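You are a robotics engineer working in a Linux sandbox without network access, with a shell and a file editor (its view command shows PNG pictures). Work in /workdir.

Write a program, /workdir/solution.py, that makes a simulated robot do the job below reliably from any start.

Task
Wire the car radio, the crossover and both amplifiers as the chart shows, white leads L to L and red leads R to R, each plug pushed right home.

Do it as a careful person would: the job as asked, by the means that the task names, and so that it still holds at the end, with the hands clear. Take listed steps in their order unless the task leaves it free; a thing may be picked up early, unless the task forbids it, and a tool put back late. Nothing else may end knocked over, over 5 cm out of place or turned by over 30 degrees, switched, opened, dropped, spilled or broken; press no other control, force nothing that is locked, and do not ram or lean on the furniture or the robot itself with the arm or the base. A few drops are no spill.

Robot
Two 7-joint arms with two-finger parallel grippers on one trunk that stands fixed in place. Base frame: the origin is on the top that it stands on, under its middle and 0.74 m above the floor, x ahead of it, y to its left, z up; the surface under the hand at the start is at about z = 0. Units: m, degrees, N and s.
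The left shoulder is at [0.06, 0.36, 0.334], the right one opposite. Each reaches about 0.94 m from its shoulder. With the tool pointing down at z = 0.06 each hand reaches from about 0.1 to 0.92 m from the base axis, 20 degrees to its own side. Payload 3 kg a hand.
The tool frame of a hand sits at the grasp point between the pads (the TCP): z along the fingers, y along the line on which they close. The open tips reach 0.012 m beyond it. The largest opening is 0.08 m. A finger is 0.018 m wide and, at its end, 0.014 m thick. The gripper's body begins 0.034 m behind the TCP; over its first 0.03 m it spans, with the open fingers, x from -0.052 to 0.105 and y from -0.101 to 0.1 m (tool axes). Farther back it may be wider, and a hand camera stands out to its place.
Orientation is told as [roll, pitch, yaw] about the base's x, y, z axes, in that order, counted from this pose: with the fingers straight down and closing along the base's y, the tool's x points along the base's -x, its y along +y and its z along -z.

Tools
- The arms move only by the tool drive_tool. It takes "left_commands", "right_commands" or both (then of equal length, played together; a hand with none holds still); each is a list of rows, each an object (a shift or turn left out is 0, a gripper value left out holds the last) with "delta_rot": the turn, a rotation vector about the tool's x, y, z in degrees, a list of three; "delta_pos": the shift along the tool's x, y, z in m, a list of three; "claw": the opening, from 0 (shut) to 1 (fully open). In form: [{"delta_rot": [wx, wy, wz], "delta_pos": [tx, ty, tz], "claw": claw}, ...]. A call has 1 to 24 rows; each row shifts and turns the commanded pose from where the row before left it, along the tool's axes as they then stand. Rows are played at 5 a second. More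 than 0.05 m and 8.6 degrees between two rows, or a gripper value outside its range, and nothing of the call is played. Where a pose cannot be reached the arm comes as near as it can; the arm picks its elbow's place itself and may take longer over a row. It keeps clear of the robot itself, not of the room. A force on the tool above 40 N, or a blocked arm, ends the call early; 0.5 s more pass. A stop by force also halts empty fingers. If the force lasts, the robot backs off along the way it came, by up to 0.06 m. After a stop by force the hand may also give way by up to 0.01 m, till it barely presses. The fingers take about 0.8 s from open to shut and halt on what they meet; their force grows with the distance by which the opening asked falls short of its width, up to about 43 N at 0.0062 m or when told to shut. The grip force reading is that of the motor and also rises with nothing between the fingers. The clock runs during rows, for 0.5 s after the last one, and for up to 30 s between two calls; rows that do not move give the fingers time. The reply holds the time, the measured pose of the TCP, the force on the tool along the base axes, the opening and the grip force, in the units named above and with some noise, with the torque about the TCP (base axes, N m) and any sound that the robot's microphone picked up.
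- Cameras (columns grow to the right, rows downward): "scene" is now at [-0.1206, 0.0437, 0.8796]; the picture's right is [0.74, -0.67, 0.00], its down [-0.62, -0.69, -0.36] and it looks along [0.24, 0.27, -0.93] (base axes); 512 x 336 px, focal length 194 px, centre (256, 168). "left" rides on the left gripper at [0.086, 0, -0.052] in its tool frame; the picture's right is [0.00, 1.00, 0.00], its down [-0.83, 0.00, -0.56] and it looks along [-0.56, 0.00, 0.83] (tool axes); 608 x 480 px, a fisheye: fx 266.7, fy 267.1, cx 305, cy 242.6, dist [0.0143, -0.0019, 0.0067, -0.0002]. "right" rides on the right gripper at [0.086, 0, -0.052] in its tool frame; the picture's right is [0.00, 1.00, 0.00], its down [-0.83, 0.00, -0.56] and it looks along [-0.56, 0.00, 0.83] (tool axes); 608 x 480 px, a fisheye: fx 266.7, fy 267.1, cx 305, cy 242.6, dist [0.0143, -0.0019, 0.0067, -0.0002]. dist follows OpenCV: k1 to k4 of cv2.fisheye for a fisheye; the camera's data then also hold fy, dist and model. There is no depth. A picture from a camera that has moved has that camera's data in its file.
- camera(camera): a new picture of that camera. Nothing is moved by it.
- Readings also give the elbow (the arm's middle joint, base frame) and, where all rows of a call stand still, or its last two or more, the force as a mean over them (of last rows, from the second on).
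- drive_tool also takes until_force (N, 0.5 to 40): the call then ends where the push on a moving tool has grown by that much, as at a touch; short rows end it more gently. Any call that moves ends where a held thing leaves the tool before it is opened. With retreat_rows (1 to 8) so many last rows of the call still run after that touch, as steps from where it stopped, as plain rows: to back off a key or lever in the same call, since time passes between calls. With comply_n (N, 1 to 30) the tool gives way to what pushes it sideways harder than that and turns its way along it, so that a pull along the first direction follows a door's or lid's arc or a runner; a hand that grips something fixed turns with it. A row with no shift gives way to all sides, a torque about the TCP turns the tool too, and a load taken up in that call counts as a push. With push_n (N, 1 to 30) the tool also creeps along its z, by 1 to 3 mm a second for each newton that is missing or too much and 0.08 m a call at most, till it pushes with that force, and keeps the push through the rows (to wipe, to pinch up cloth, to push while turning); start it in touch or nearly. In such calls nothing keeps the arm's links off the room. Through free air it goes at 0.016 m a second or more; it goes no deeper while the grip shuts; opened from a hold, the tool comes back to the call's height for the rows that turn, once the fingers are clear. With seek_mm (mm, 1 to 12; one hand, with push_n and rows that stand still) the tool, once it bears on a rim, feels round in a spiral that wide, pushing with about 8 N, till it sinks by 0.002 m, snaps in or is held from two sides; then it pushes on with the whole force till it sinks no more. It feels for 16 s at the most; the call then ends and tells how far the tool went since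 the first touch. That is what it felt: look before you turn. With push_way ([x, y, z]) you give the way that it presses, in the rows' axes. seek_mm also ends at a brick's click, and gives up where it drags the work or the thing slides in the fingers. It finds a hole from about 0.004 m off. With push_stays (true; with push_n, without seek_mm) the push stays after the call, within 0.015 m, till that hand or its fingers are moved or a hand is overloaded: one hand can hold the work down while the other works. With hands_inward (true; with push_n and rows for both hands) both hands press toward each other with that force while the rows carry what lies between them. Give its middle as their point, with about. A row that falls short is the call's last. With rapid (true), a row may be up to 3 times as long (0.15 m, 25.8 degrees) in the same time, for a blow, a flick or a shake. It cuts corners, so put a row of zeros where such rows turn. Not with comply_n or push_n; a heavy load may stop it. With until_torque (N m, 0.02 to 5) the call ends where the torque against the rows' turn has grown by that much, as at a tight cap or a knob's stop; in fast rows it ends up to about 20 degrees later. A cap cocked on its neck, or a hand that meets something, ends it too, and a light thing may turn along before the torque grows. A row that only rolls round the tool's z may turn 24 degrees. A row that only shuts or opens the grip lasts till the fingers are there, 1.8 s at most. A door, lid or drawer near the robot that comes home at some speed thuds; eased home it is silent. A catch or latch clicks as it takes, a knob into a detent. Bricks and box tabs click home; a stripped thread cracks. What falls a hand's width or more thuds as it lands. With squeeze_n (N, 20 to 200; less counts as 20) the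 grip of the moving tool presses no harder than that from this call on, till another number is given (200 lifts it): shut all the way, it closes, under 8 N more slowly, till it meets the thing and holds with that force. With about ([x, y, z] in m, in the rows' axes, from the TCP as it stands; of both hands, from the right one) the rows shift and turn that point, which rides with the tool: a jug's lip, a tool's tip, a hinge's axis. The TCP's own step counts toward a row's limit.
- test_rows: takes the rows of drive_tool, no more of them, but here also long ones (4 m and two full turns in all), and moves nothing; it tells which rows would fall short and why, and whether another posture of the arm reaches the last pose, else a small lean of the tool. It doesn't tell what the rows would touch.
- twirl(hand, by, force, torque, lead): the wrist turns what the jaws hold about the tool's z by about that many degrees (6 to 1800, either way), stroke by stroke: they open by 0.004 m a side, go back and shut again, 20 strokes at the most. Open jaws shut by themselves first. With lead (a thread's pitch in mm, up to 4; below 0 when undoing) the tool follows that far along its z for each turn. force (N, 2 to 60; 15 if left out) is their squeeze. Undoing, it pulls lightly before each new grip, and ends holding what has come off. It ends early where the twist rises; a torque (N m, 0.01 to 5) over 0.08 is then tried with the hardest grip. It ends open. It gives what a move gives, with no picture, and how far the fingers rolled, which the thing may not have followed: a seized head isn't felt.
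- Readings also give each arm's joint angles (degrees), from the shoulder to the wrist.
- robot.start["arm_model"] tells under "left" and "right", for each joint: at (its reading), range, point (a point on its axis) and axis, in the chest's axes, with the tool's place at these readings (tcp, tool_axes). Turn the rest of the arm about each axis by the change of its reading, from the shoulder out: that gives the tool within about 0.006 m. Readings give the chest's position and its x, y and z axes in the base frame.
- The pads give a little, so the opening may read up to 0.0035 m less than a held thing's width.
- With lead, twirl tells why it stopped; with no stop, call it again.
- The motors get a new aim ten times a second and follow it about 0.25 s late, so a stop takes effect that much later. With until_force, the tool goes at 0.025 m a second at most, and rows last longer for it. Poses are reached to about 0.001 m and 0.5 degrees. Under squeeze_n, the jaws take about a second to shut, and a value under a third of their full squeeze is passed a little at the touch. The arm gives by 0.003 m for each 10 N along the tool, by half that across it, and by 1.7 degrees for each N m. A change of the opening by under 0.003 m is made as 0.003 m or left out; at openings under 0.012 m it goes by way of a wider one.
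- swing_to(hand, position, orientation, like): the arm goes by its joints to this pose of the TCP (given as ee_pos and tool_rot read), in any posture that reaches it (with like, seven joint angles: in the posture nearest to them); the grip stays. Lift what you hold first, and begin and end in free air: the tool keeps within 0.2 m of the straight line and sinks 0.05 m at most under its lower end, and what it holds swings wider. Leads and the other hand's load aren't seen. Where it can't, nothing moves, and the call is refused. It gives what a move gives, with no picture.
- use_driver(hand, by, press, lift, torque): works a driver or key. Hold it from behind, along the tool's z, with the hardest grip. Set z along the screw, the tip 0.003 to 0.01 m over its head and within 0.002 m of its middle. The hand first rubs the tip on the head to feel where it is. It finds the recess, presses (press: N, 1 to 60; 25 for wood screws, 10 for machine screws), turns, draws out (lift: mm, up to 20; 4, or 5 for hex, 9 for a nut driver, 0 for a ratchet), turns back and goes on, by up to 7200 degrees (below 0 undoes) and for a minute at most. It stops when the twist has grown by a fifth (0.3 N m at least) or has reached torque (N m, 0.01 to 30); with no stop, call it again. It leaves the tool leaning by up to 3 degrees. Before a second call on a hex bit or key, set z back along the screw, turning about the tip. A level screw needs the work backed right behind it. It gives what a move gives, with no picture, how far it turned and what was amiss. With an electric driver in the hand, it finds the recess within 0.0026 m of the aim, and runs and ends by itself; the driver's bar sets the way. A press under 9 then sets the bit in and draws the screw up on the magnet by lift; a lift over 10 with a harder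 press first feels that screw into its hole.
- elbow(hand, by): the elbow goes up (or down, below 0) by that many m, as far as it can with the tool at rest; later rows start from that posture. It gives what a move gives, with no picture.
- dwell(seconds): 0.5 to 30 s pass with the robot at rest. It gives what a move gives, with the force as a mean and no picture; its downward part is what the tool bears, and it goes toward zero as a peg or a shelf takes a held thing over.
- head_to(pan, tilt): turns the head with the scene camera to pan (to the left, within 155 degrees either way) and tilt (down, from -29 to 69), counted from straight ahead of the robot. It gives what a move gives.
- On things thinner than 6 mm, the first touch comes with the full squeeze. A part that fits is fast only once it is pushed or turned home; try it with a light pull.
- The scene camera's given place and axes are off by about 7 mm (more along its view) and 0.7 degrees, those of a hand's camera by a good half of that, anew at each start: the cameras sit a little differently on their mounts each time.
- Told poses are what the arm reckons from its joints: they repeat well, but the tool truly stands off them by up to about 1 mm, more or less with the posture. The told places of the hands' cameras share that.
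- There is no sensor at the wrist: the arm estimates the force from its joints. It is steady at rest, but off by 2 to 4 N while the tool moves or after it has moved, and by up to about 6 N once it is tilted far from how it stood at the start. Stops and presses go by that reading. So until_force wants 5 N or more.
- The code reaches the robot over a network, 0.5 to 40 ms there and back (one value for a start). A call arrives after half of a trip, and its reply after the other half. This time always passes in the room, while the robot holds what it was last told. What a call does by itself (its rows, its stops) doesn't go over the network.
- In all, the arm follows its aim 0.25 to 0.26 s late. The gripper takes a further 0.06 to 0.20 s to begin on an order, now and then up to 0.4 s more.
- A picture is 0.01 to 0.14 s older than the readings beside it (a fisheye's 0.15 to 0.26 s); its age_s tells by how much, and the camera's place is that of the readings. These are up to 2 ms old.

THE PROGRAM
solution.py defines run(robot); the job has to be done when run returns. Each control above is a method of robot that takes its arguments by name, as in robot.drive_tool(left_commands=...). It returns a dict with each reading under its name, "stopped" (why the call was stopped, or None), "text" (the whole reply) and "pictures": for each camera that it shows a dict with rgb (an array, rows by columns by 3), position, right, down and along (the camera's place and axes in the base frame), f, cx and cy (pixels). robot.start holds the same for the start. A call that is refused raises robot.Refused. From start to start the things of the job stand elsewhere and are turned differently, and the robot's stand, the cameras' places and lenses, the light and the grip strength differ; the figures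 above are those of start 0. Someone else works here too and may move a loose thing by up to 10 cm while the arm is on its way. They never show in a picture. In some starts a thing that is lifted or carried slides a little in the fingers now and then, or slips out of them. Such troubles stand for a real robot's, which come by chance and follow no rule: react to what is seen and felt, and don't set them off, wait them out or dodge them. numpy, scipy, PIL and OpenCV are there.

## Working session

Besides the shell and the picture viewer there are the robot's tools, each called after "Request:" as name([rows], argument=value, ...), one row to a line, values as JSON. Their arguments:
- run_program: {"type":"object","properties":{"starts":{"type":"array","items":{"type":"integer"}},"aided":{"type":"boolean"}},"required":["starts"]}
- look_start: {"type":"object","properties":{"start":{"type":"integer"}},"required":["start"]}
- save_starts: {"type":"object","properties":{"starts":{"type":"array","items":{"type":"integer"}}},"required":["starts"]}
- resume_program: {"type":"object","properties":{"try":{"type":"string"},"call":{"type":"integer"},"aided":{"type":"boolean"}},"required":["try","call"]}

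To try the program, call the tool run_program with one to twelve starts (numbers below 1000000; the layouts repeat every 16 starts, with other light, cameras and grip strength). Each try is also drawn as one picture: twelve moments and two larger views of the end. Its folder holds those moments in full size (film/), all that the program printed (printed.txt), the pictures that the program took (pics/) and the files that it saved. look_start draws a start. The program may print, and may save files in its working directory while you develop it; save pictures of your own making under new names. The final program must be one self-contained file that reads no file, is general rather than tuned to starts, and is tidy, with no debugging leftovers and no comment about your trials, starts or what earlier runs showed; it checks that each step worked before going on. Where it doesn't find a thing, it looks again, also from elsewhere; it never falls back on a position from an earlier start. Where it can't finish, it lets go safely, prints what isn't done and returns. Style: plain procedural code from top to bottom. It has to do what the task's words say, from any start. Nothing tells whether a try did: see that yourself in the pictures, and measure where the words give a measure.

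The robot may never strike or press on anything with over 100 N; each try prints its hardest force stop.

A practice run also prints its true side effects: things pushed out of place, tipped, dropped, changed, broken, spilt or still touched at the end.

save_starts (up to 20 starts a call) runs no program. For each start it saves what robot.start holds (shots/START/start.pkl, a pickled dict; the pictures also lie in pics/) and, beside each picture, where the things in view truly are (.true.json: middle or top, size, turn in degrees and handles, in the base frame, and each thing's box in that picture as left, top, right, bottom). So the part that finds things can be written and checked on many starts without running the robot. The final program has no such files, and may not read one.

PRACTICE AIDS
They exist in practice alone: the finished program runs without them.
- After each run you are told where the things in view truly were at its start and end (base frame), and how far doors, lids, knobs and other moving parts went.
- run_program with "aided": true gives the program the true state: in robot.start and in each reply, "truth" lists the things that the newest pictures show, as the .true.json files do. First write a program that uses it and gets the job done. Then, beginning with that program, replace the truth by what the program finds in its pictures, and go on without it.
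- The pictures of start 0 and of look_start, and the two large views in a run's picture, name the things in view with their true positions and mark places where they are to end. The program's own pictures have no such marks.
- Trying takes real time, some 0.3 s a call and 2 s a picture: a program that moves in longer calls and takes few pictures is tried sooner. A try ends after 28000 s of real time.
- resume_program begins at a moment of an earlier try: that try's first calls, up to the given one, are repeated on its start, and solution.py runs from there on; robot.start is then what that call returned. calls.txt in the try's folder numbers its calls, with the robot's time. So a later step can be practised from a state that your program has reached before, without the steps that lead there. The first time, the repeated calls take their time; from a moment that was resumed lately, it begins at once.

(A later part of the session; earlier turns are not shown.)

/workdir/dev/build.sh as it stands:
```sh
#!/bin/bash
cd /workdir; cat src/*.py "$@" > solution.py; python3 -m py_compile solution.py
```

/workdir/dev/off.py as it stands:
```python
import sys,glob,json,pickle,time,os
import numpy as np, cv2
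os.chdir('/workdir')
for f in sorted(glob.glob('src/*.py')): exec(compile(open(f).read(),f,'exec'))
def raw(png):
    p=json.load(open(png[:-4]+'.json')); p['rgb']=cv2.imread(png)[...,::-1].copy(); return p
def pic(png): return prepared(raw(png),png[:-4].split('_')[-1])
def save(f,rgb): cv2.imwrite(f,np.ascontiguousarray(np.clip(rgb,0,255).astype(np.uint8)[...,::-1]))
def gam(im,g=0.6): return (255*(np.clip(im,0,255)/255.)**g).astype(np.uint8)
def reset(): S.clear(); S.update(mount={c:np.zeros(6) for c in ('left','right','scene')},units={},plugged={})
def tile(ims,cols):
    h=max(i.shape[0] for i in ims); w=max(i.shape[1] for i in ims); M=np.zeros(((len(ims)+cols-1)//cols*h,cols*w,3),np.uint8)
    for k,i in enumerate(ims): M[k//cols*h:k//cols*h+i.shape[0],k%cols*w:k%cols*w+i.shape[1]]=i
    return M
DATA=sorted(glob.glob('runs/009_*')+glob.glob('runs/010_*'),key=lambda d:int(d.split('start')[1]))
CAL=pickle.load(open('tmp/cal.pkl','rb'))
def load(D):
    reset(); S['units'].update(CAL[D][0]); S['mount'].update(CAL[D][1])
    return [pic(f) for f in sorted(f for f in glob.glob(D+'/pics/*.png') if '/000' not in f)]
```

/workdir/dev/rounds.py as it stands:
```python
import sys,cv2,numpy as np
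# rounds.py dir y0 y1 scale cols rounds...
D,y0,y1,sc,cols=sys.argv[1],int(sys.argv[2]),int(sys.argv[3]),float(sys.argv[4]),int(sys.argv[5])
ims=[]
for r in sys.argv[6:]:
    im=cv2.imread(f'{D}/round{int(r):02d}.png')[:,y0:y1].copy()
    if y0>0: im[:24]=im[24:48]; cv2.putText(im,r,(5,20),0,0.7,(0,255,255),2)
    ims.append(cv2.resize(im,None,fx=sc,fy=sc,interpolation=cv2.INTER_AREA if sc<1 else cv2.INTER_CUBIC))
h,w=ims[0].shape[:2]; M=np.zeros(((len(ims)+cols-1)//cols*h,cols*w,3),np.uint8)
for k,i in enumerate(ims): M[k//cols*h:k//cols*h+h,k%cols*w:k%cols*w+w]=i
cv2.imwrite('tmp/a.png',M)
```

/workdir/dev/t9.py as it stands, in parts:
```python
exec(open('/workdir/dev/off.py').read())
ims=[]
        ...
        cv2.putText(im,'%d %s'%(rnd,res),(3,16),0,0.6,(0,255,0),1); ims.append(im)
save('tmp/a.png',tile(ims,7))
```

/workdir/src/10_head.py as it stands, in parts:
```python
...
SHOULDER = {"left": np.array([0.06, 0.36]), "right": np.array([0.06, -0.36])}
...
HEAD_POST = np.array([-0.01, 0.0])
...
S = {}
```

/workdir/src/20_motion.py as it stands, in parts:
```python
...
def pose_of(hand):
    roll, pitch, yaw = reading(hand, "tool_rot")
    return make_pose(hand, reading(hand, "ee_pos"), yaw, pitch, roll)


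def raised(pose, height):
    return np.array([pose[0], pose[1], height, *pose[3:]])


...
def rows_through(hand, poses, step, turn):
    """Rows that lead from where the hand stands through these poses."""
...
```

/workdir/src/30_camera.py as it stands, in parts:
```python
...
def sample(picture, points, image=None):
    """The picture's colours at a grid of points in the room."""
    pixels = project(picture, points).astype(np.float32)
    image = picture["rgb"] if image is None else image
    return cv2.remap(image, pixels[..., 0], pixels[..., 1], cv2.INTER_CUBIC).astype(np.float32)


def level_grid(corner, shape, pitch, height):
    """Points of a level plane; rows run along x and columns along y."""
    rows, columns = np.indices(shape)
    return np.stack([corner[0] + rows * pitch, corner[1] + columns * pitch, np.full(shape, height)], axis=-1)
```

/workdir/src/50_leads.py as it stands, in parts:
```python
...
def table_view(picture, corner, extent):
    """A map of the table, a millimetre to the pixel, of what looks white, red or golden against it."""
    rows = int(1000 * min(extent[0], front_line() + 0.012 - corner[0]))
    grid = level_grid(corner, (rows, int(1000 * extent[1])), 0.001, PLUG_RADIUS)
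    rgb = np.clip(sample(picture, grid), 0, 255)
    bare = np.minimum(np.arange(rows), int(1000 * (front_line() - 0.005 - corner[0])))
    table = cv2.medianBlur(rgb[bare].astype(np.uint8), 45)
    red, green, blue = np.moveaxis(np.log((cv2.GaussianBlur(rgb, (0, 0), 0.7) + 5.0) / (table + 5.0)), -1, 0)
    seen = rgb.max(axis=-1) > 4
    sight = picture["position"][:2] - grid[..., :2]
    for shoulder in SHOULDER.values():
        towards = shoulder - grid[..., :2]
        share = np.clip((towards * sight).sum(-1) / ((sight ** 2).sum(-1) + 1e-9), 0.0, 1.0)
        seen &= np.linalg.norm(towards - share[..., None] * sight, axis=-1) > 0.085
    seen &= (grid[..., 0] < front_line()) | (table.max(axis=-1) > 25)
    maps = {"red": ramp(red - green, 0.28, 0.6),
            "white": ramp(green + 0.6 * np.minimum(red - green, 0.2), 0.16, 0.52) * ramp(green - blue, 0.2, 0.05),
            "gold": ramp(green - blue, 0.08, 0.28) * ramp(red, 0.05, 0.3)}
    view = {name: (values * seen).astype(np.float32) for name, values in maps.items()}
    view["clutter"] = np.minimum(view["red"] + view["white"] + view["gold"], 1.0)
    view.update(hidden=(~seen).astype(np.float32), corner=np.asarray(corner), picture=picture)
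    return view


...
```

```bash
cd /workdir; cat runs/014_start11/log.txt; cat runs/014_start3/log.txt; cat dev/e5.py; ls runs/014_start3
```

```text
1 t=43 in=0 left plug [   0.323    0.134 -123.   ] [0.  0.  0.  2.5] cost 1.3 -> ('radio', 'red') | w4/131 w2/133 w4/131 r5/129 r5/129 r5/129
    took plug moved by [-0.7 -1.   3. ] miss [ 0.0005 -0.0004  0.0001 -0.1     0.1     0.2   ] 0.0109
    push snap [2.8 0.4 1.6] [-1.6, -0.1, -0.5] stopped in row 3 (left hand): it sank and bears again, or is held from two sides; the commanded pose is now th
2 t=87 in=1 left plug [   0.285    0.156 -121.8  ] [0. 0. 0. 0.] cost 1.4 -> ('in', 'red') | w3/172 w4/172 w2/173 r5/89 r5/149 r3/89
    took plug moved by [-0.4  0.   1.8] miss [-0.0008  0.0005 -0.0002  0.      0.1    -0.1   ] 0.0109
    push snap [3.8 0.4 1.1] [0.0, -1.1, -0.4] stopped in row 3 (left hand): it sank and bears again, or is held from two sides; the commanded pose is now th
3 t=128 in=2 left plug [  0.263  -0.045 -76.8  ] [0. 0. 0. 0.] cost 1.3 -> ('high', 'white') | w3/170 w2/171 w6/170 r7/81 r4/81 r6/169
    took plug moved by [ 0.3 -0.3 -1.2] miss [-0.0003  0.0003  0.0001  0.     -0.2     0.2   ] 0.0109
    push snap [2.9 0.3 2.6] [-2.6, -0.8, -0.6] stopped in row 3 (left hand): it sank and bears again, or is held from two sides; the commanded pose is now th
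4 t=166 in=3 left plug [  0.22   -0.056 -78.   ] [0. 0. 0. 0.] cost 1.7 -> ('treble', 'white') | w6/148 w3/148 w2/151 r6/80 r6/80 r4/168
    took plug moved by [0.  1.  1.2] miss [-0.0004  0.0001  0.0006 -0.2     0.1     0.1   ] 0.0109
    push None [-2.   0.4  1. ] [-2.8, -0.1, 0.1] stopped in row 3 (left hand): it sank and bears again, or is held from two sides; the commanded pose is now th
5 t=207 in=3 right cord [ 0.26  -0.083 45.   ] [0. 0. 0. 0.] cost 0.7 -> [ 0.23 -0.06 45.  ] | w5/130 w2/151 w4/130 r6/79 r5/79 r6/168
    took cord moved by [0. 0. 0.] miss [ 0.0006 -0.0012 -0.0002  0.1     0.      0.    ] 0.0031
6 t=234 in=3 right cord [ 0.249 -0.094 29.   ] [0. 0. 0. 0.] cost 0.9 -> [ 0.21 -0.09 29.  ] | w4/151 w2/152 w4/151 r6/88 r4/88 r4/170
    took cord moved by [0. 0. 0.] miss [-0.0005  0.0002  0.0002 -0.2    -0.2    -0.1   ] 0.0031
7 t=264 in=3 right plug [ 0.289 -0.076 39.   ] [0. 0. 0. 0.] cost 0.9 -> ('treble', 'white') | w4/151 w2/152 w3/151 r6/67 r4/150 r4/67
    took plug moved by [1.3 0.4 0. ] miss [-0.0008 -0.0003 -0.0001 -0.1    -0.1     0.1   ] 0.0111
    push None [-3.9  0.4  0.9] [-1.5, -2.6, 1.3] stopped in row 3 (right hand): it sank and bears again, or is held from two sides; the commanded pose is now t
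8 t=302 in=3 right plug [ 0.284 -0.06  -7.8  ] [0. 0. 0. 0.] cost 1.8 -> ('treble', 'white') | w3/132 w3/152 w3/132 r5/86 r4/86 r4/170
    took plug moved by [ 2.4 -0.3  1.8] miss [ 0.0001  0.0001  0.0005 -0.1    -0.1     0.2   ] 0.0109
    push snap [3.3 0.  1.9] [0.5, -1.3, 1.0] stopped in row 3 (right hand): it sank and bears again, or is held from two sides; the commanded pose is now t
9 t=336 in=4 right plug [  0.305  -0.187 109.2  ] [-0.004  0.     0.    -2.5  ] cost 1.7 -> ('bass', 'white') | w7/127 w2/127 w3/173 r5/85 r4/171 r4/85
    no grip [-0.0028  0.0035  0.062   0.2     0.      0.4   ] 0.0218 None
10 t=370 in=4 left plug [   0.262   -0.199 -250.8  ] [0. 0. 0. 0.] cost 2.1 -> ('low', 'white') | w7/131 w2/131 w4/173 r6/85 r4/85 r5/169
    took plug moved by [ 0.4  3.6 -1.2] miss [ 0.0003 -0.0004  0.0004 -0.3    -0.1    -0.    ] 0.0107
    push snap [3.7 0.1 1.8] [-1.3, -0.7, -0.7] stopped in row 3 (left hand): it sank and bears again, or is held from two sides; the commanded pose is now th
11 t=416 in=5 right plug [  0.239  -0.118 121.   ] [  0. -20.   0.   0.] cost 3.0 -> ('bass', 'white') | w7/113 w42/113 w3/113 r6/67 r3/149 r7/67
    no grip [-0.0003  0.0003  0.0037  0.1     0.      0.1   ] 0.0218 stopped in row 4 (right hand): the force on the tool changed by as much as was asked; the commanded pose now lies on the row's line, as far along as the tool got
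12 t=446 in=5 left cord [   0.352   -0.211 -178.027] [ 0. 15.  0.  0.] cost 3.3 -> [   0.29   -0.11 -156.53] | w6/118 w38/117 w4/117 r5/89 r6/89 r3/170
    not as planned None None
13 t=474 in=5 left cord [   0.352   -0.212 -189.027] [0. 0. 0. 0.] cost 3.0 -> [   0.29   -0.11 -168.17] | w7/116 w39/116 w4/116 r6/85 r3/168 r7/85
    not as planned None None
14 t=504 in=5 left cord [   0.311   -0.189 -184.027] [ 0. 30.  0.  0.] cost 3.7 -> [   0.23   -0.11 -184.41] | w7/112 w42/112 w4/112 r6/87 r2/169 r7/87
    not as planned None None
15 t=532 in=5 right plug [  0.238  -0.116 122.8  ] [  0. -20.  12.   0.] cost 4.4 -> ('bass', 'white') | w7/116 w38/116 w4/117 r6/85 r8/85 r3/168
    not as planned [  0.2406      -0.11814136 142.8       ] 46.312313
16 t=553 in=5 right plug [  0.239  -0.119 122.8  ] [  0. -20.  -9.   0.] cost 5.1 -> ('bass', 'white') | w8/110 w44/110 w3/111 r6/85 r3/169 r7/85
    no grip [-0.0026  0.0022  0.0437  0.1    -0.1    -2.    ] 0.0218 None
17 t=585 in=5 right plug [  0.239  -0.116 122.8  ] [  0. -20.   0.   8.] cost 6.0 -> ('bass', 'white') | w7/102 w54/101 w4/101 r6/87 r2/170 r7/87
    took plug moved by [ 1.  -1.4  1.2] miss [-0.0001 -0.0001  0.0004 -0.1    -0.1     0.2   ] 0.0105
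    push snap [2.3 0.2 1.3] [-1.1, -1.1, -0.1] stopped in row 3 (right hand): it sank and bears again, or is held from two sides; the commanded pose is now t
18 t=627 in=6 left plug [  0.318  -0.063 -92.4  ] [0.  0.  0.  2.5] cost 1.4 -> ('high', 'red') | w4/150 w27/150 w4/168 r5/87 r3/150 r6/87
    took plug moved by [ 1.  -0.4 -0.6] miss [-0.0001 -0.0004 -0.0003 -0.1     0.     -0.2   ] 0.0109
    push None [-2.3  0.2  1.8] [-2.0, -0.8, -0.2] stopped in row 3 (left hand): it sank and bears again, or is held from two sides; the commanded pose is now th
19 t=667 in=6 right plug [ 0.281  0.126 46.8  ] [0. 0. 0. 0.] cost 1.6 -> ('high', 'red') | w7/164 w29/164 w3/167 r5/105 r2/150 r6/105
    took plug moved by [1.3 1.3 2.4] miss [-0.0001  0.0001  0.0002  0.1    -0.3    -0.1   ] 0.0111
    push snap [ 2.5 -0.2  2.5] [-1.2, -0.7, 0.6] stopped in row 3 (right hand): it sank and bears again, or is held from two sides; the commanded pose is now t
20 t=707 in=7 left cord [  0.343  -0.034 -44.027] [ 0. 15. -9.  0.] cost 1.5 -> [  0.27  -0.07 -44.03] | w3/171 w30/165 w3/165 r5/184 r10/146 r3/146
    took cord moved by [0. 0. 5.] miss [-0.0008 -0.0005  0.0013  0.1     0.     -0.0726] 0.0048
21 t=733 in=7 left cord [  0.291  -0.042 -71.   ] [0. 0. 0. 0.] cost 1.1 -> [  0.17  -0.08 -71.  ] | w4/143 w42/143 w4/153 r6/186 r7/149 r3/149
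    took cord moved by [-0.5 -0.2 -5. ] miss [ 0.     -0.     -0.0001  0.2    -0.2    -0.    ] 0.0032
22 t=761 in=7 left cord [   0.234   -0.027 -100.027] [0. 0. 0. 0.] cost 2.0 -> [   0.21   -0.11 -105.82] | w70/26 w3/26 w68/41 r5/186 r7/149 r2/149
    no grip [ 0.0013 -0.0003  0.003  -0.1     0.     -0.0726] 0.0162 None
23 t=785 in=7 left cord [  0.235   0.027 -77.6  ] [0. 0. 0. 0.] cost 2.2 -> [  0.19  -0.05 -70.2 ] | w70/26 w3/26 w67/42 r5/185 r8/147 r3/147
    took cord moved by [-0.5 -0.1 -5. ] miss [ 0.0001  0.0001 -0.0003 -0.1     0.     -0.3   ] 0.0032
24 t=816 in=7 left plug [   0.173   -0.226 -136.2  ] [0. 0. 0. 0.] cost 2.4 -> ('treble', 'red') | w70/25 w4/25 w70/40 r5/184 r9/147 r3/147
    took plug moved by [-1.3 -0.6  1.2] miss [ 0.0001  0.0004  0.     -0.2     0.1     0.1   ] 0.0111
    push None [-0.2  0.2  1.7] [-2.5, -0.1, 0.9] stopped in row 3 (left hand): it sank and bears again, or is held from two sides; the commanded pose is now th
25 t=862 in=7 left cord [  0.23   -0.096 -21.027] [0. 0. 0. 0.] cost 0.9 -> [  0.25  -0.06 -21.03] | w32/17 w70/40 w70/17 r5/189 r5/151 r3/151
    took cord moved by [-0.9 -2.3 -5. ] miss [ 0.      0.0002 -0.0002 -0.1     0.      0.1274] 0.0031
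26 t=887 in=7 left cord [  0.277  -0.079 -21.027] [ 0. 15.  0.  0.] cost 1.3 -> [ 0.29 -0.06  8.97] | w19/34 w70/24 w70/24 r5/189 r5/151 r3/151
    took cord moved by [-1.5 -2.   5. ] miss [-0.0003  0.0003  0.      0.1    -0.1     0.0274] 0.0032
27 t=912 in=7 right plug [  0.326  -0.088 -21.   ] [0. 0. 0. 0.] cost 0.7 -> ('treble', 'red') | w19/21 w70/5 w24/5 r5/188 r5/150 r3/150
    took plug moved by [ 1.7 -1.  -2.4] miss [ 0.0003 -0.0005 -0.0001 -0.2     0.      0.1   ] 0.0109
    push None [-3.2  0.2  4.9] [-1.1, -1.3, -1.1] stopped in row 3 (right hand): it sank and bears again, or is held from two sides; the commanded pose is now t
28 t=962 in=7 left cord [  0.253  -0.105 -25.2  ] [0. 0. 0. 0.] cost 1.0 -> [  0.27  -0.07 -25.2 ] | w19/32 w70/40 w70/32 r5/189 r5/152 r2/152
    took cord moved by [-0.2 -0.5  0. ] miss [ 0.0004 -0.0009  0.0004  0.      0.1     0.    ] 0.0032
29 t=986 in=7 right plug [  0.305  -0.099 -39.   ] [0. 0. 0. 0.] cost 1.8 -> ('treble', 'red') | w15/31 w70/5 w24/5 r6/189 r4/151 r3/151
    took plug moved by [ 1.3 -0.7 -3. ] miss [ 0.0001 -0.0001  0.0006  0.1    -0.1     0.3   ] 0.0109
    push None [-4.   0.3  6.1] [-2.2, -1.5, -0.3] stopped in row 3 (right hand): it sank and bears again, or is held from two sides; the commanded pose is now t
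30 t=1041 in=7 left plug [  0.288  -0.14  -28.   ] [ 0. 20.  0.  0.] cost 2.8 -> ('treble', 'red') | w18/31 w70/40 w70/31 r5/189 r5/150 r3/150
    took plug moved by [ 0.7  0.  -3. ] miss [-0.0003 -0.0003 -0.0001  0.1    -0.1     0.2   ] 0.0111
    push None [-4.8 -0.2  6. ] [-2.9, 0.6, 1.1] stopped in row 3 (left hand): it sank and bears again, or is held from two sides; the commanded pose is now th
1 t=45 in=0 right plug [ 0.323 -0.186 90.   ] [ 0.   0.   0.  -2.5] cost 1.2 -> ('bass', 'red') | w4/128 w3/128 w7/128 r3/132 r3/132 r3/132
    took plug moved by [ 0.8 -1.3  1.2] miss [-0.0004 -0.0002 -0.0001 -0.1     0.1     0.    ] 0.0106
    push None [-1.2 -0.6  1.2] [6.0, 1.1, -1.5] stopped in row 3 (right hand): it sank and bears again, or is held from two sides; the commanded pose is now t
2 t=94 in=0 left plug [ 0.318 -0.21  28.8  ] [0. 0. 0. 0.] cost 1.0 -> ('low', 'red') | w3/169 w5/167 w6/167 r3/153 r2/153 r1/155
    took plug moved by [1.7 0.6 0. ] miss [0.0001 0.0003 0.     0.2    0.     0.1   ] 0.011
    push snap [ 2.  -0.4  2.6] [0.4, 0.0, -1.6] stopped in row 3 (left hand): it sank and bears again, or is held from two sides; the commanded pose is now th
3 t=139 in=1 left plug [  0.374  -0.177 -15.   ] [ 0.  0. -9.  0.] cost 1.3 -> ('bass', 'red') | w3/169 w4/169 w6/169 r2/153 r3/154 r3/153
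    took plug moved by [ 2.   1.2 -2.4] miss [-0.0001  0.0004  0.0009  0.2     0.3     0.2   ] 0.0106
    push snap [ 2.2 -0.3  3.1] [-1.0, -0.3, 0.4] stopped in row 3 (left hand): it sank and bears again, or is held from two sides; the commanded pose is now th
4 t=181 in=2 left plug [  0.307  -0.025 -85.2  ] [0.  0.  0.  2.5] cost 1.3 -> ('high', 'white') | w3/170 w4/169 w6/169 r8/188 r3/173 r2/173
    took plug moved by [0.  1.4 0. ] miss [-0.0003  0.0001  0.0001  0.3    -0.1     0.    ] 0.0106
    push snap [ 0.2 -0.3  2.3] [-1.7, -1.1, -1.0] stopped in row 3 (left hand): it sank and bears again, or is held from two sides; the commanded pose is now th
5 t=218 in=3 left plug [  0.35   -0.013 -75.8  ] [-0.004 10.     0.     5.   ] cost 1.8 -> ('treble', 'white') | w7/147 w4/147 w4/147 r8/188 r3/173 r3/173
    took plug moved by [ 0.3 -5.3  0.6] miss [ 0.0008  0.0005  0.0005  0.3    -0.1    -0.4   ] 0.0106
    push None [-2.9  0.2  2. ] [-4.6, 0.0, 0.0] stopped in row 3 (left hand): it sank and bears again, or is held from two sides; the commanded pose is now th
6 t=259 in=3 right plug [  0.324  -0.072 -37.8  ] [0.  0.  0.  2.5] cost 1.1 -> ('treble', 'white') | w9/145 w4/145 w4/145 r70/26 r3/26 r3/41
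    took plug moved by [ 1.7 -0.7  0. ] miss [-0.0003  0.      0.0005  0.1     0.     -0.2   ] 0.0106
    push snap [ 3.2 -1.   1.5] [-1.1, -0.6, 0.1] stopped in row 3 (right hand): it sank and bears again, or is held from two sides; the commanded pose is now t
7 t=297 in=4 left plug [   0.171    0.016 -106.8  ] [0. 0. 0. 0.] cost 2.1 -> ('high', 'red') | w14/181 w3/172 w3/172 r70/23 r3/26 r3/23
    took plug moved by [-0.3  1.7  3. ] miss [-0.0002 -0.0005  0.0003 -0.2    -0.1    -0.2   ] 0.0108
    push snap [ 0.4 -0.1  1.6] [-0.9, -1.1, -0.4] stopped in row 3 (left hand): it sank and bears again, or is held from two sides; the commanded pose is now th
8 t=340 in=5 left plug [   0.201   -0.    -124.2  ] [0. 0. 0. 0.] cost 2.1 -> ('treble', 'red') | w10/184 w4/170 w4/170 r40/18 r3/56 r4/18
    took plug moved by [0.7 1.1 1.2] miss [ 0.0001  0.0002 -0.0001 -0.1     0.1     0.    ] 0.011
    push snap [-0.8  0.   0.8] [3.9, -1.3, -1.9] stopped in row 3 (left hand): it sank and bears again, or is held from two sides; the commanded pose is now th
9 t=380 in=6 right plug [  0.203   0.211 238.8  ] [0. 0. 0. 0.] cost 2.4 -> ('in', 'white') | w57/138 w4/138 w4/138 r70/24 r5/24 r9/42
    took plug moved by [ 1.3 -3.   4.2] miss [ 0.0004  0.0001 -0.0001  0.      0.     -0.2   ] 0.0108
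    push None [-1.4 -1.3  4.2] [-0.6, 2.8, -0.4] stopped in row 3 (right hand): it sank and bears again, or is held from two sides; the commanded pose is now t
    carry ended stopped in row 10 (right hand): the force on the tool passed its limit at 40 N (the readings are from after the stop); the commanded pose is now the measured one [ 0.283  0.054  0.024 -0.3    0.3   -0.2  ] 0.0106
    not in reach right [  0.156   0.246   0.012   0.      0.    142.8  ] [ 0.352  0.333  0.036  0.     0.    -0.206]
    not in reach right [  0.156   0.246   0.012   0.      0.    142.8  ] [0.352 0.011 0.036 0.    0.    0.075]
    not in reach right [  0.156   0.246   0.012   0.      0.    142.8  ] [ 0.352 -0.318  0.036  0.     0.     0.317]
    not in reach right [  0.156   0.246   0.012   0.      0.    142.8  ] [0.352 0.175 0.036 0.    0.    0.075]
    not in reach left [   0.228   -0.261    0.012    0.       0.    -217.   ] [0.352 0.011 0.036 0.    0.    0.075]
    not in reach left [   0.228   -0.261    0.012    0.       0.    -217.   ] [ 0.352 -0.318  0.036  0.     0.     0.317]
    not in reach right [  0.181   0.227   0.012   0.      0.    145.2  ] [  0.19    0.187   0.02    0.      0.    145.2  ]
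10 t=448 in=6 right cord [  0.189   0.221 139.2  ] [0. 0. 0. 0.] cost 0.8 -> [  0.19   0.18 139.2 ] | w69/103 w3/126 w6/103 r70/3 r6/3 r9/22
    took cord moved by [0.3 0.4 5. ] miss [ 0.0001 -0.0001 -0.0003 -0.1    -0.1    -0.    ] 0.0032
    not in reach right [  0.157   0.205   0.012   0.      0.    142.2  ] [ 0.352  0.333  0.036  0.     0.    -0.206]
    not in reach right [  0.157   0.205   0.012   0.      0.    142.2  ] [0.352 0.011 0.036 0.    0.    0.075]
    not in reach right [  0.157   0.205   0.012   0.      0.    142.2  ] [ 0.352 -0.318  0.036  0.     0.     0.317]
    not in reach right [  0.157   0.205   0.012   0.      0.    142.2  ] [0.352 0.175 0.036 0.    0.    0.075]
11 t=500 in=6 left plug [   0.228   -0.262 -217.   ] [ 0. 20. -9.  0.] cost 5.2 -> ('low', 'white') | w29/129 w3/145 w11/129 r70/15 r4/15 r9/17
    took plug moved by [-1.4  2.   3. ] miss [0.0003 0.0004 0.0005 0.2    0.3    0.    ] 0.0106
    push snap [ 4.5 -0.  -1.7] [-2.2, -0.3, 0.5] stopped in row 3 (left hand): it sank and bears again, or is held from two sides; the commanded pose is now th
    not in reach left [   0.169   -0.259    0.012    0.       0.    -139.2  ] [ 0.352 -0.318  0.036  0.     0.     0.317]
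12 t=554 in=7 left cord [   0.196   -0.236 -142.925] [0. 0. 0. 0.] cost 0.7 -> [   0.19   -0.2  -142.92] | w20/102 w21/79 w10/79 r70/75 r14/75 r7/96
    took cord moved by [-0.6  0.8  5. ] miss [ 0.0003  0.0009 -0.0002  0.3     0.      0.2247] 0.0036
13 t=593 in=7 left cord [   0.209   -0.18  -136.8  ] [0. 0. 0. 0.] cost 0.7 -> [   0.17   -0.18 -136.8 ] | w23/103 w23/90 w10/90 r70/25 r4/25 r14/39
    took cord moved by [0. 0. 0.] miss [-0.      0.0003 -0.0001  0.1    -0.2     0.    ] 0.0027
14 t=629 in=7 left plug [   0.153   -0.193 -145.8  ] [0. 0. 0. 0.] cost 2.7 -> ('bass', 'white') | w70/59 w22/59 w10/80 r70/22 r4/22 r14/23
    took plug moved by [-0.7  0.4 -1.2] miss [-0.0006  0.0008 -0.0003  0.1    -0.1    -0.    ] 0.011
    push snap [ 3.5 -0.1  2.6] [-1.3, 0.2, -1.4] stopped in row 3 (left hand): it sank and bears again, or is held from two sides; the commanded pose is now th
    not in reach right [  0.157   0.205   0.012   0.      0.    152.2  ] [ 0.352  0.333  0.036  0.     0.    -0.206]
    not in reach right [  0.157   0.205   0.012   0.      0.    152.2  ] [0.352 0.175 0.036 0.    0.    0.075]
15 t=678 in=8 right cord [  0.183   0.185 145.8  ] [0. 0. 0. 0.] cost 0.7 -> [  0.15   0.17 145.8 ] | w19/134 w10/125 w9/125 r70/25 r3/25 r14/25
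    took cord moved by [0. 0. 0.] miss [ 0.0005  0.0006 -0.0001 -0.1     0.4     0.    ] 0.0032
16 t=713 in=8 right plug [  0.12    0.181 153.   ] [0. 0. 0. 0.] cost 2.8 -> ('radio', 'white') | w70/80 w11/83 w6/80 r70/25 r4/25 r14/36
    took plug moved by [ 2.  -0.7  0. ] miss [-0.0005 -0.0004  0.      0.     -0.1    -0.1   ] 0.011
    push None [-1.5 -0.8  1.8] [-3.0, -1.0, -0.9] stopped in row 3 (right hand): it sank and bears again, or is held from two sides; the commanded pose is now t
17 t=760 in=8 left plug [ 0.241  0.084 52.8  ] [0. 0. 0. 0.] cost 1.9 -> ('in', 'white') | w49/61 w13/102 w15/61 r70/25 r4/25 r14/29
    took plug moved by [ 1.7  2.4 -1.8] miss [ 0.0004 -0.0005  0.     -0.4     0.1     0.    ] 0.011
    push snap [ 4.3 -0.2  1.6] [-2.2, 0.4, 0.4] stopped in row 3 (left hand): it sank and bears again, or is held from two sides; the commanded pose is now th
18 t=800 in=9 right cord [ 0.273  0.176 82.8  ] [0. 0. 0. 0.] cost 0.8 -> [ 0.17  0.14 82.8 ] | w9/56 w11/92 w70/56 r70/24 r3/24 r15/24
    took cord moved by [ 0.5 -0.1  0. ] miss [-0.0004 -0.0004  0.     -0.2    -0.2     0.    ] 0.0032
19 t=831 in=9 right plug [  0.214   0.209 115.8  ] [-0.004  0.     0.     0.   ] cost 3.8 -> ('radio', 'white') | w70/34 w12/83 w10/34 r70/25 r4/25 r14/32
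    took plug moved by [ 0.3  1.  -1.8] miss [ 0.0003 -0.0004  0.0001  0.2    -0.5    -0.1   ] 0.0108
    push None [-1.8 -0.7  6.8] [-4.9, 2.3, -4.4] 
20 t=889 in=9 right plug [ 0.271  0.258 87.   ] [0. 0. 0. 0.] cost 3.6 -> ('radio', 'white') | w8/70 w13/148 w8/70 r27/67 r4/40 r13/40
    took plug moved by [ 1.3  0.7 -1.8] miss [-0.0007 -0.0006 -0.0003  0.     -0.1     0.1   ] 0.011
    push snap [ 3.4 -0.7  1.4] [-0.1, -0.2, -0.1] stopped in row 3 (right hand): it sank and bears again, or is held from two sides; the commanded pose is now t
21 t=923 in=10 | w7/147 w13/147 w8/198 r29/66 r4/39 r13/39
def run(robot):
    units={'bass': np.array([ 0.39910412, -0.33529161,  0.31696478]),'crossover':np.array([0.39912611, 0.07495398, 0.07531136])}
    S.update(robot=robot,reply=robot.start,mount={c:np.zeros(6) for c in HANDS},units=units,plugged=[])
    h='right'; sock=('bass','red'); hold=np.array([0.00017112, 0.00752663, 0.1])
    for dy,dz in ((0,0),(0.001,0),(0,-0.001),(-0.0015,0),(0,0.0015),(0.0025,0),(0,-0.0025)):
        off=np.array([0,dy,dz,0,0,0])
        move(h,[socket_pose(h,sock,hold,0.010)+off],step=0.01)
        for k in range(2): move(h,[socket_pose(h,sock,hold,0.002)+off],step=0.004)
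        S['reply']=robot.dwell(seconds=0.5); f0=np.array(reading(h,'force')); touch=socket_pose(h,sock,hold,0.0)
        out=['at %s'%((pose_of(h)-touch)[:3]*1000).round(1)]; snapped=False; n=0
        for k in range(11):
            drive(h,[{'delta_pos':[-0.0015,0,0]},{},{}]); n+=1
            f=np.array(reading(h,'force'))-f0
            out.append('%.1f:%.0f%s'%((pose_of(h)-touch)[0]*1000,-f[0],'*' if S['reply'].get('heard') else ''))
            snapped|=bool(S['reply'].get('heard'))
            if -f[0]>16 or (snapped and -f[0]>9): break
        out.append('%s |'%((pose_of(h)-touch)[:3]*1000).round(1))
        for k in range(n):
            drive(h,[{'delta_pos':[0.0015,0,0]},{},{}])
            f=np.array(reading(h,'force'))-f0
            out.append('%.1f:%.0f%s'%((pose_of(h)-touch)[0]*1000,-f[0],str(S['reply'].get('heard') or '')))
        print(dy,dz,*out)
        move(h,[socket_pose(h,sock,hold,0.022)],step=0.01); photograph(h)
calls.txt
film
film.png
log.txt
notes.pkl
pics
printed.txt
round01.png
round02.png
round03.png
round04.png
round05.png
round06.png
round07.png
round08.png
round09.png
round10.png
round11.png
round12.png
round13.png
round14.png
round15.png
round16.png
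round17.png
round18.png
round19.png
round20.png
round21.png
solution.py
state01.pkl
state02.pkl
state03.pkl
state04.pkl
state05.pkl
state06.pkl
state07.pkl
state08.pkl
state09.pkl
state10.pkl
state11.pkl
state12.pkl
state13.pkl
state14.pkl
state15.pkl
state16.pkl
state17.pkl
state18.pkl
state19.pkl
state20.pkl
state21.pkl
```

View /workdir/start0/pics/000_scene.png

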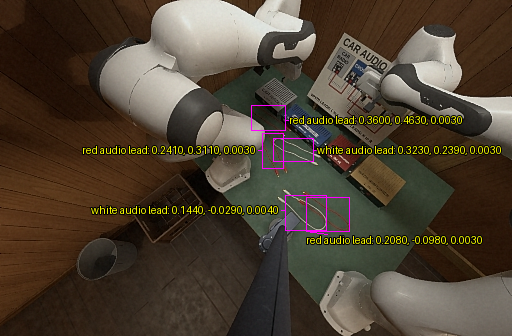

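```bash
cd /workdir && cat > dev/u1.py <<'EOF'
exec(open('dev/off.py').read())
ims=[]
for D in DATA:
    P=load(D); 
    P=[p for p in P if p['position'][2]>0.2]
    middle=S['units']['crossover'][1]
    grid=level_grid((0.03,middle-0.62),(420,1140),0.001,0.006)
    nearest=np.argmin([np.abs(grid[...,1]-p['position'][1]) for p in P],axis=0)
    im=np.choose(nearest[...,None],[sample(p,grid) for p in P])
    im=gam(im,0.7).copy(); cv2.putText(im,D.split('start')[1]+' yc=%.3f'%middle,(5,30),0,1,(255,255,0),2)
    for c,r in ((HEAD_POST,0.05),(SHOULDER['left'],0.09),(SHOULDER['right'],0.09)):
        cv2.circle(im,(int((c[1]-middle+0.62)*1000),int((c[0]-0.03)*1000)),int(r*1000),(0,255,255),2)
    ims.append(cv2.resize(im,None,fx=0.7,fy=0.7,interpolation=cv2.INTER_AREA))
save('tmp/a.png',tile(ims,2))
EOF
python3 dev/u1.py
```

```text
(no output)
```

View /workdir/tmp/a.png

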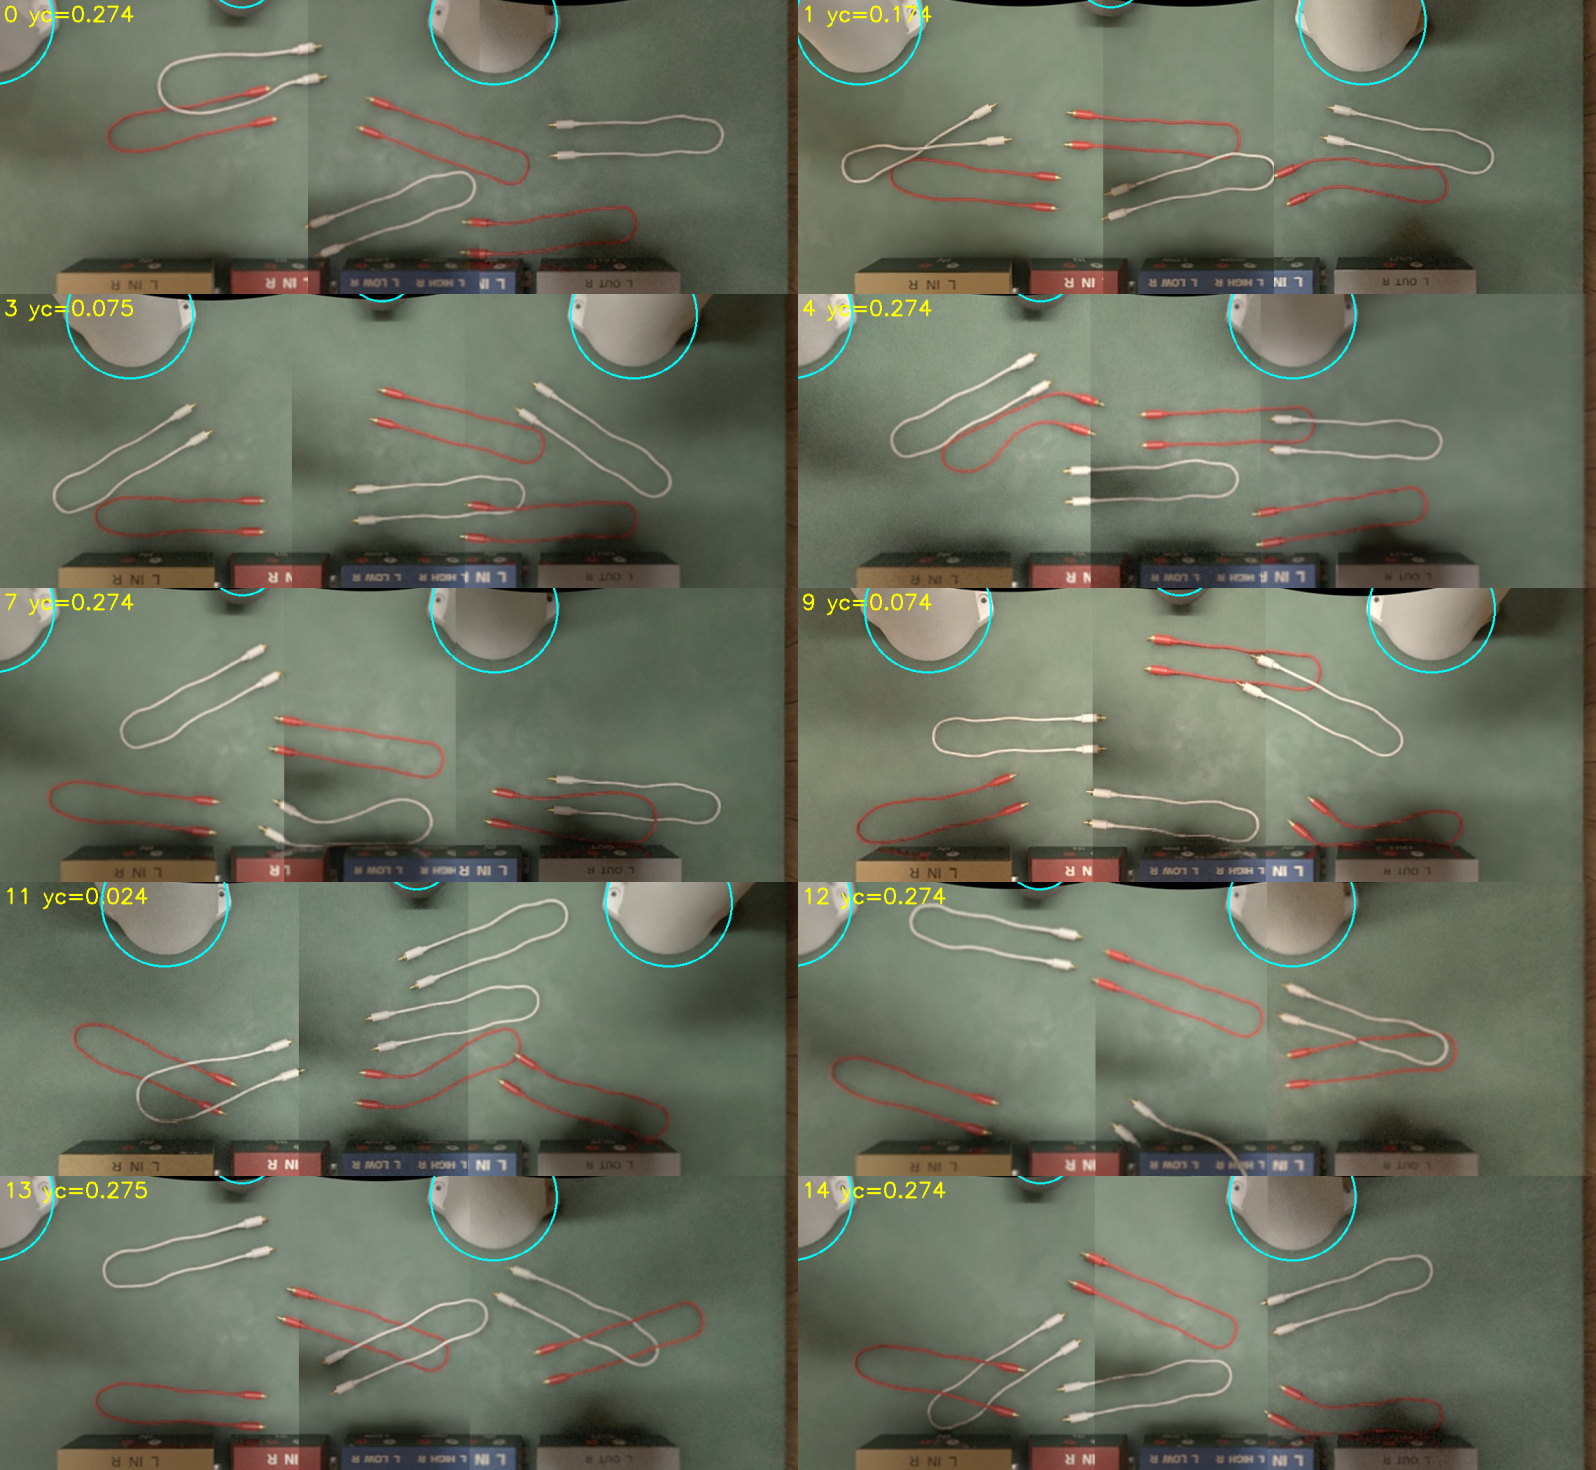

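```bash
cd /workdir && python3 dev/rounds.py runs/014_start3 0 1140 0.7 2 2 3 4 5 7 8 9 12 15 21
```

```text
(no output)
```

View /workdir/tmp/a.png

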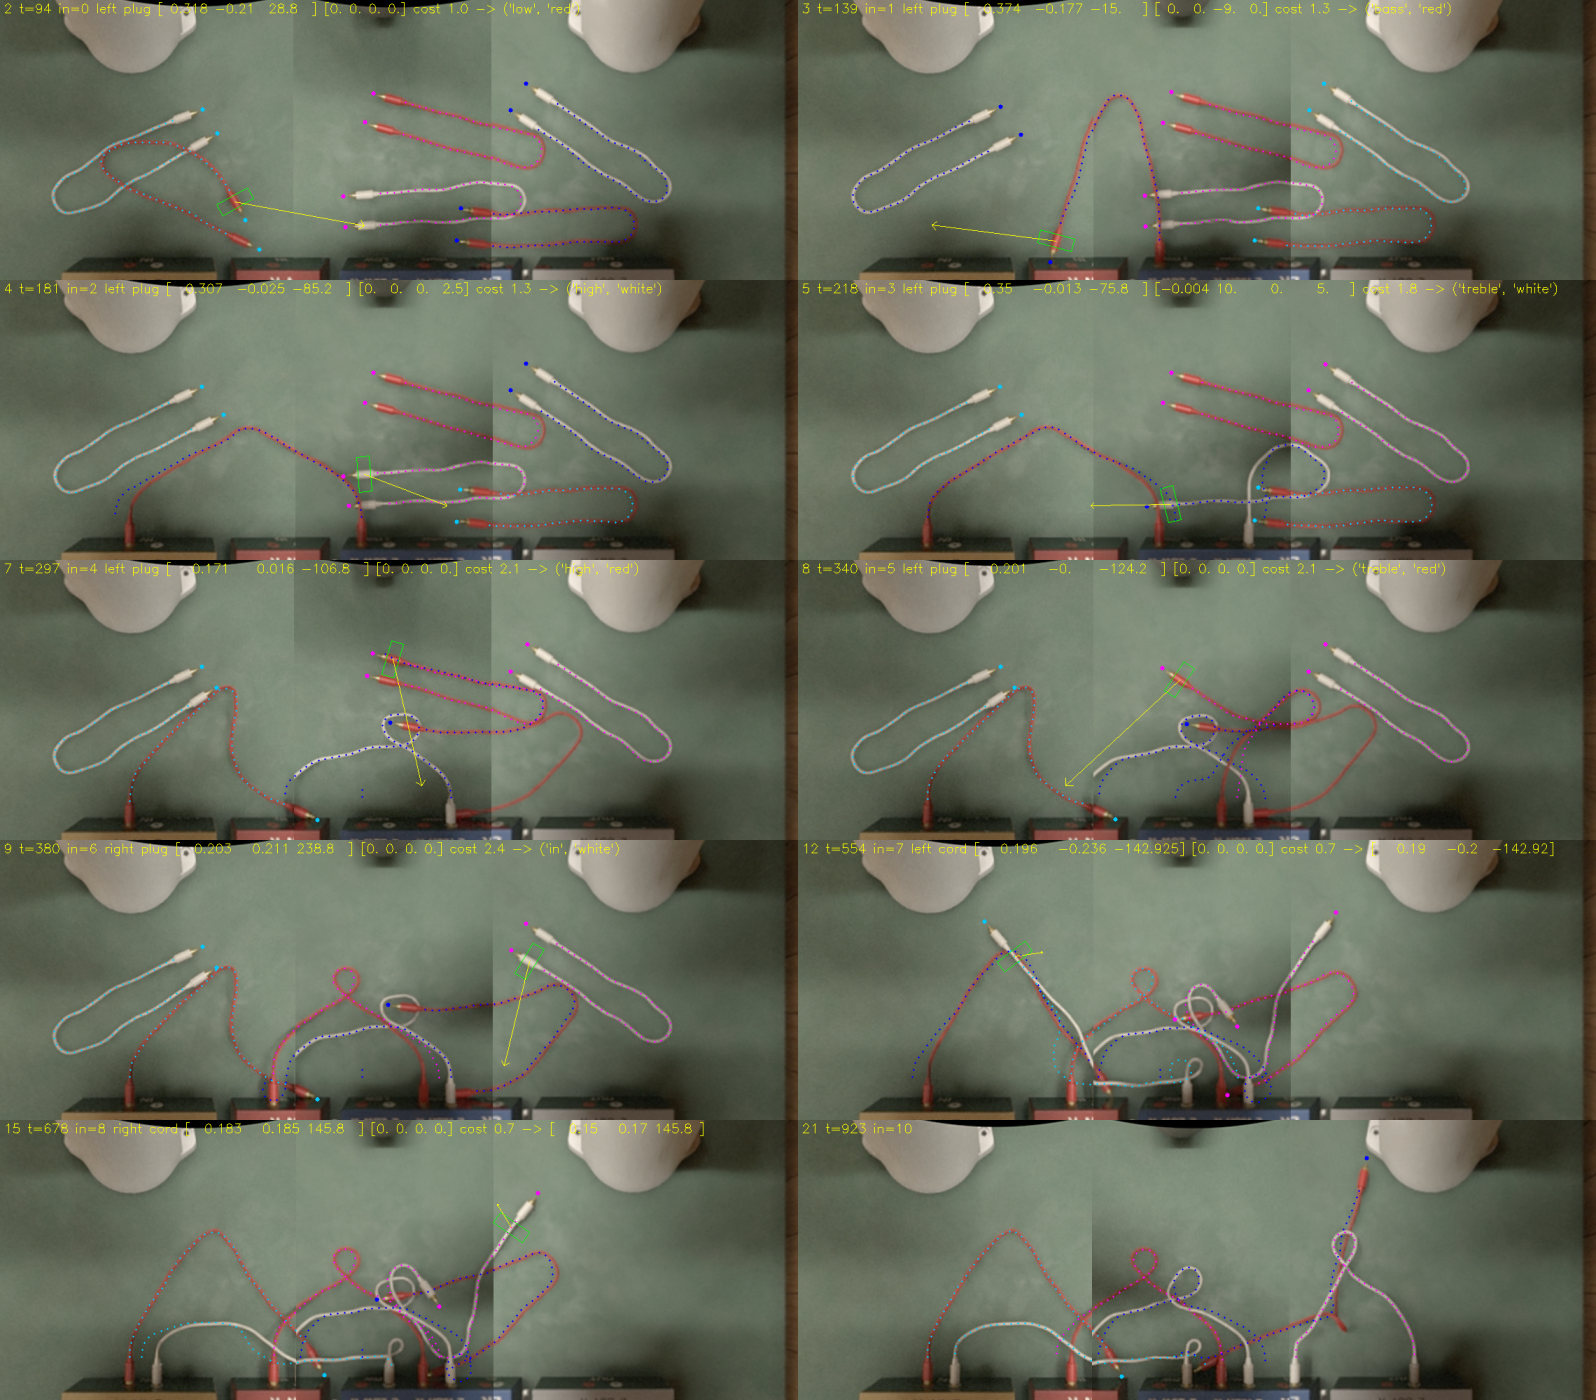

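```bash
cd /workdir && wc -l runs/014_start11/calls.txt && awk '$0 ~ / 3[3-6][0-9]\.[0-9]/' runs/014_start11/calls.txt | cut -c1-260 | head -50; ls -la --time-style=full-iso runs/014_start11/round01.png runs/014_start11/round30.png runs/014_start3/round01.png runs/014_start3/round21.png
```

```text
770 runs/014_start11/calls.txt
254 330.9 s drive_tool
255 332.9 s swing_to
256 333.9 s dwell
257 333.9 s camera
258 335.5 s drive_tool
259 336.5 s dwell
260 336.5 s camera
261 338.7 s test_rows
262 342.6 s drive_tool
263 343.6 s dwell
264 343.7 s camera
265 344.5 s drive_tool
266 345.2 s drive_tool
267 346.0 s drive_tool
268 346.7 s drive_tool
269 348.2 s drive_tool
270 352.0 s drive_tool
271 355.7 s swing_to
272 356.7 s dwell
273 356.7 s camera
274 359.1 s drive_tool
275 361.0 s swing_to
276 362.0 s dwell
277 362.1 s camera
278 363.6 s drive_tool
279 364.6 s dwell
280 364.7 s camera
281 369.2 s drive_tool
-rw-r--r-- 1 agent agent 527162 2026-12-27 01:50:15.139691955 +0000 runs/014_start11/round01.png
-rw-r--r-- 1 agent agent 573144 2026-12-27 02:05:59.515737102 +0000 runs/014_start11/round30.png
-rw-r--r-- 1 agent agent 489436 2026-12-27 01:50:14.923691944 +0000 runs/014_start3/round01.png
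-rw-r--r-- 1 agent agent 517496 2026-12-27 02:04:14.915732101 +0000 runs/014_start3/round21.png
```

```bash
cd /workdir && ls -ld --time-style=full-iso runs/010_*/pics/00[19]* | awk '{print $7,$9}' | head -20; cat > dev/e6.py <<'EOF'
def run(robot):
    S.update(robot=robot,reply=robot.start)
    h='right'
    print(robot.start['text'])
    p=pose_of(h)
    rows=rows_through(h,[raised(p,0.031)],0.025,8.3)
    print(robot.test_rows(right_commands=rows)['text'])
    print(robot.drive_tool(right_commands=rows)['text'])
    S['reply']=robot.dwell(seconds=0.5)
    rows=rows_through(h,[raised(pose_of(h),0.031)],0.025,8.3)
    print(robot.drive_tool(right_commands=rows)['text'])
EOF
dev/build.sh dev/debug.py dev/e6.py
```

```text
ls: cannot access 'runs/010_*/pics/00[19]*': No such file or directory
```

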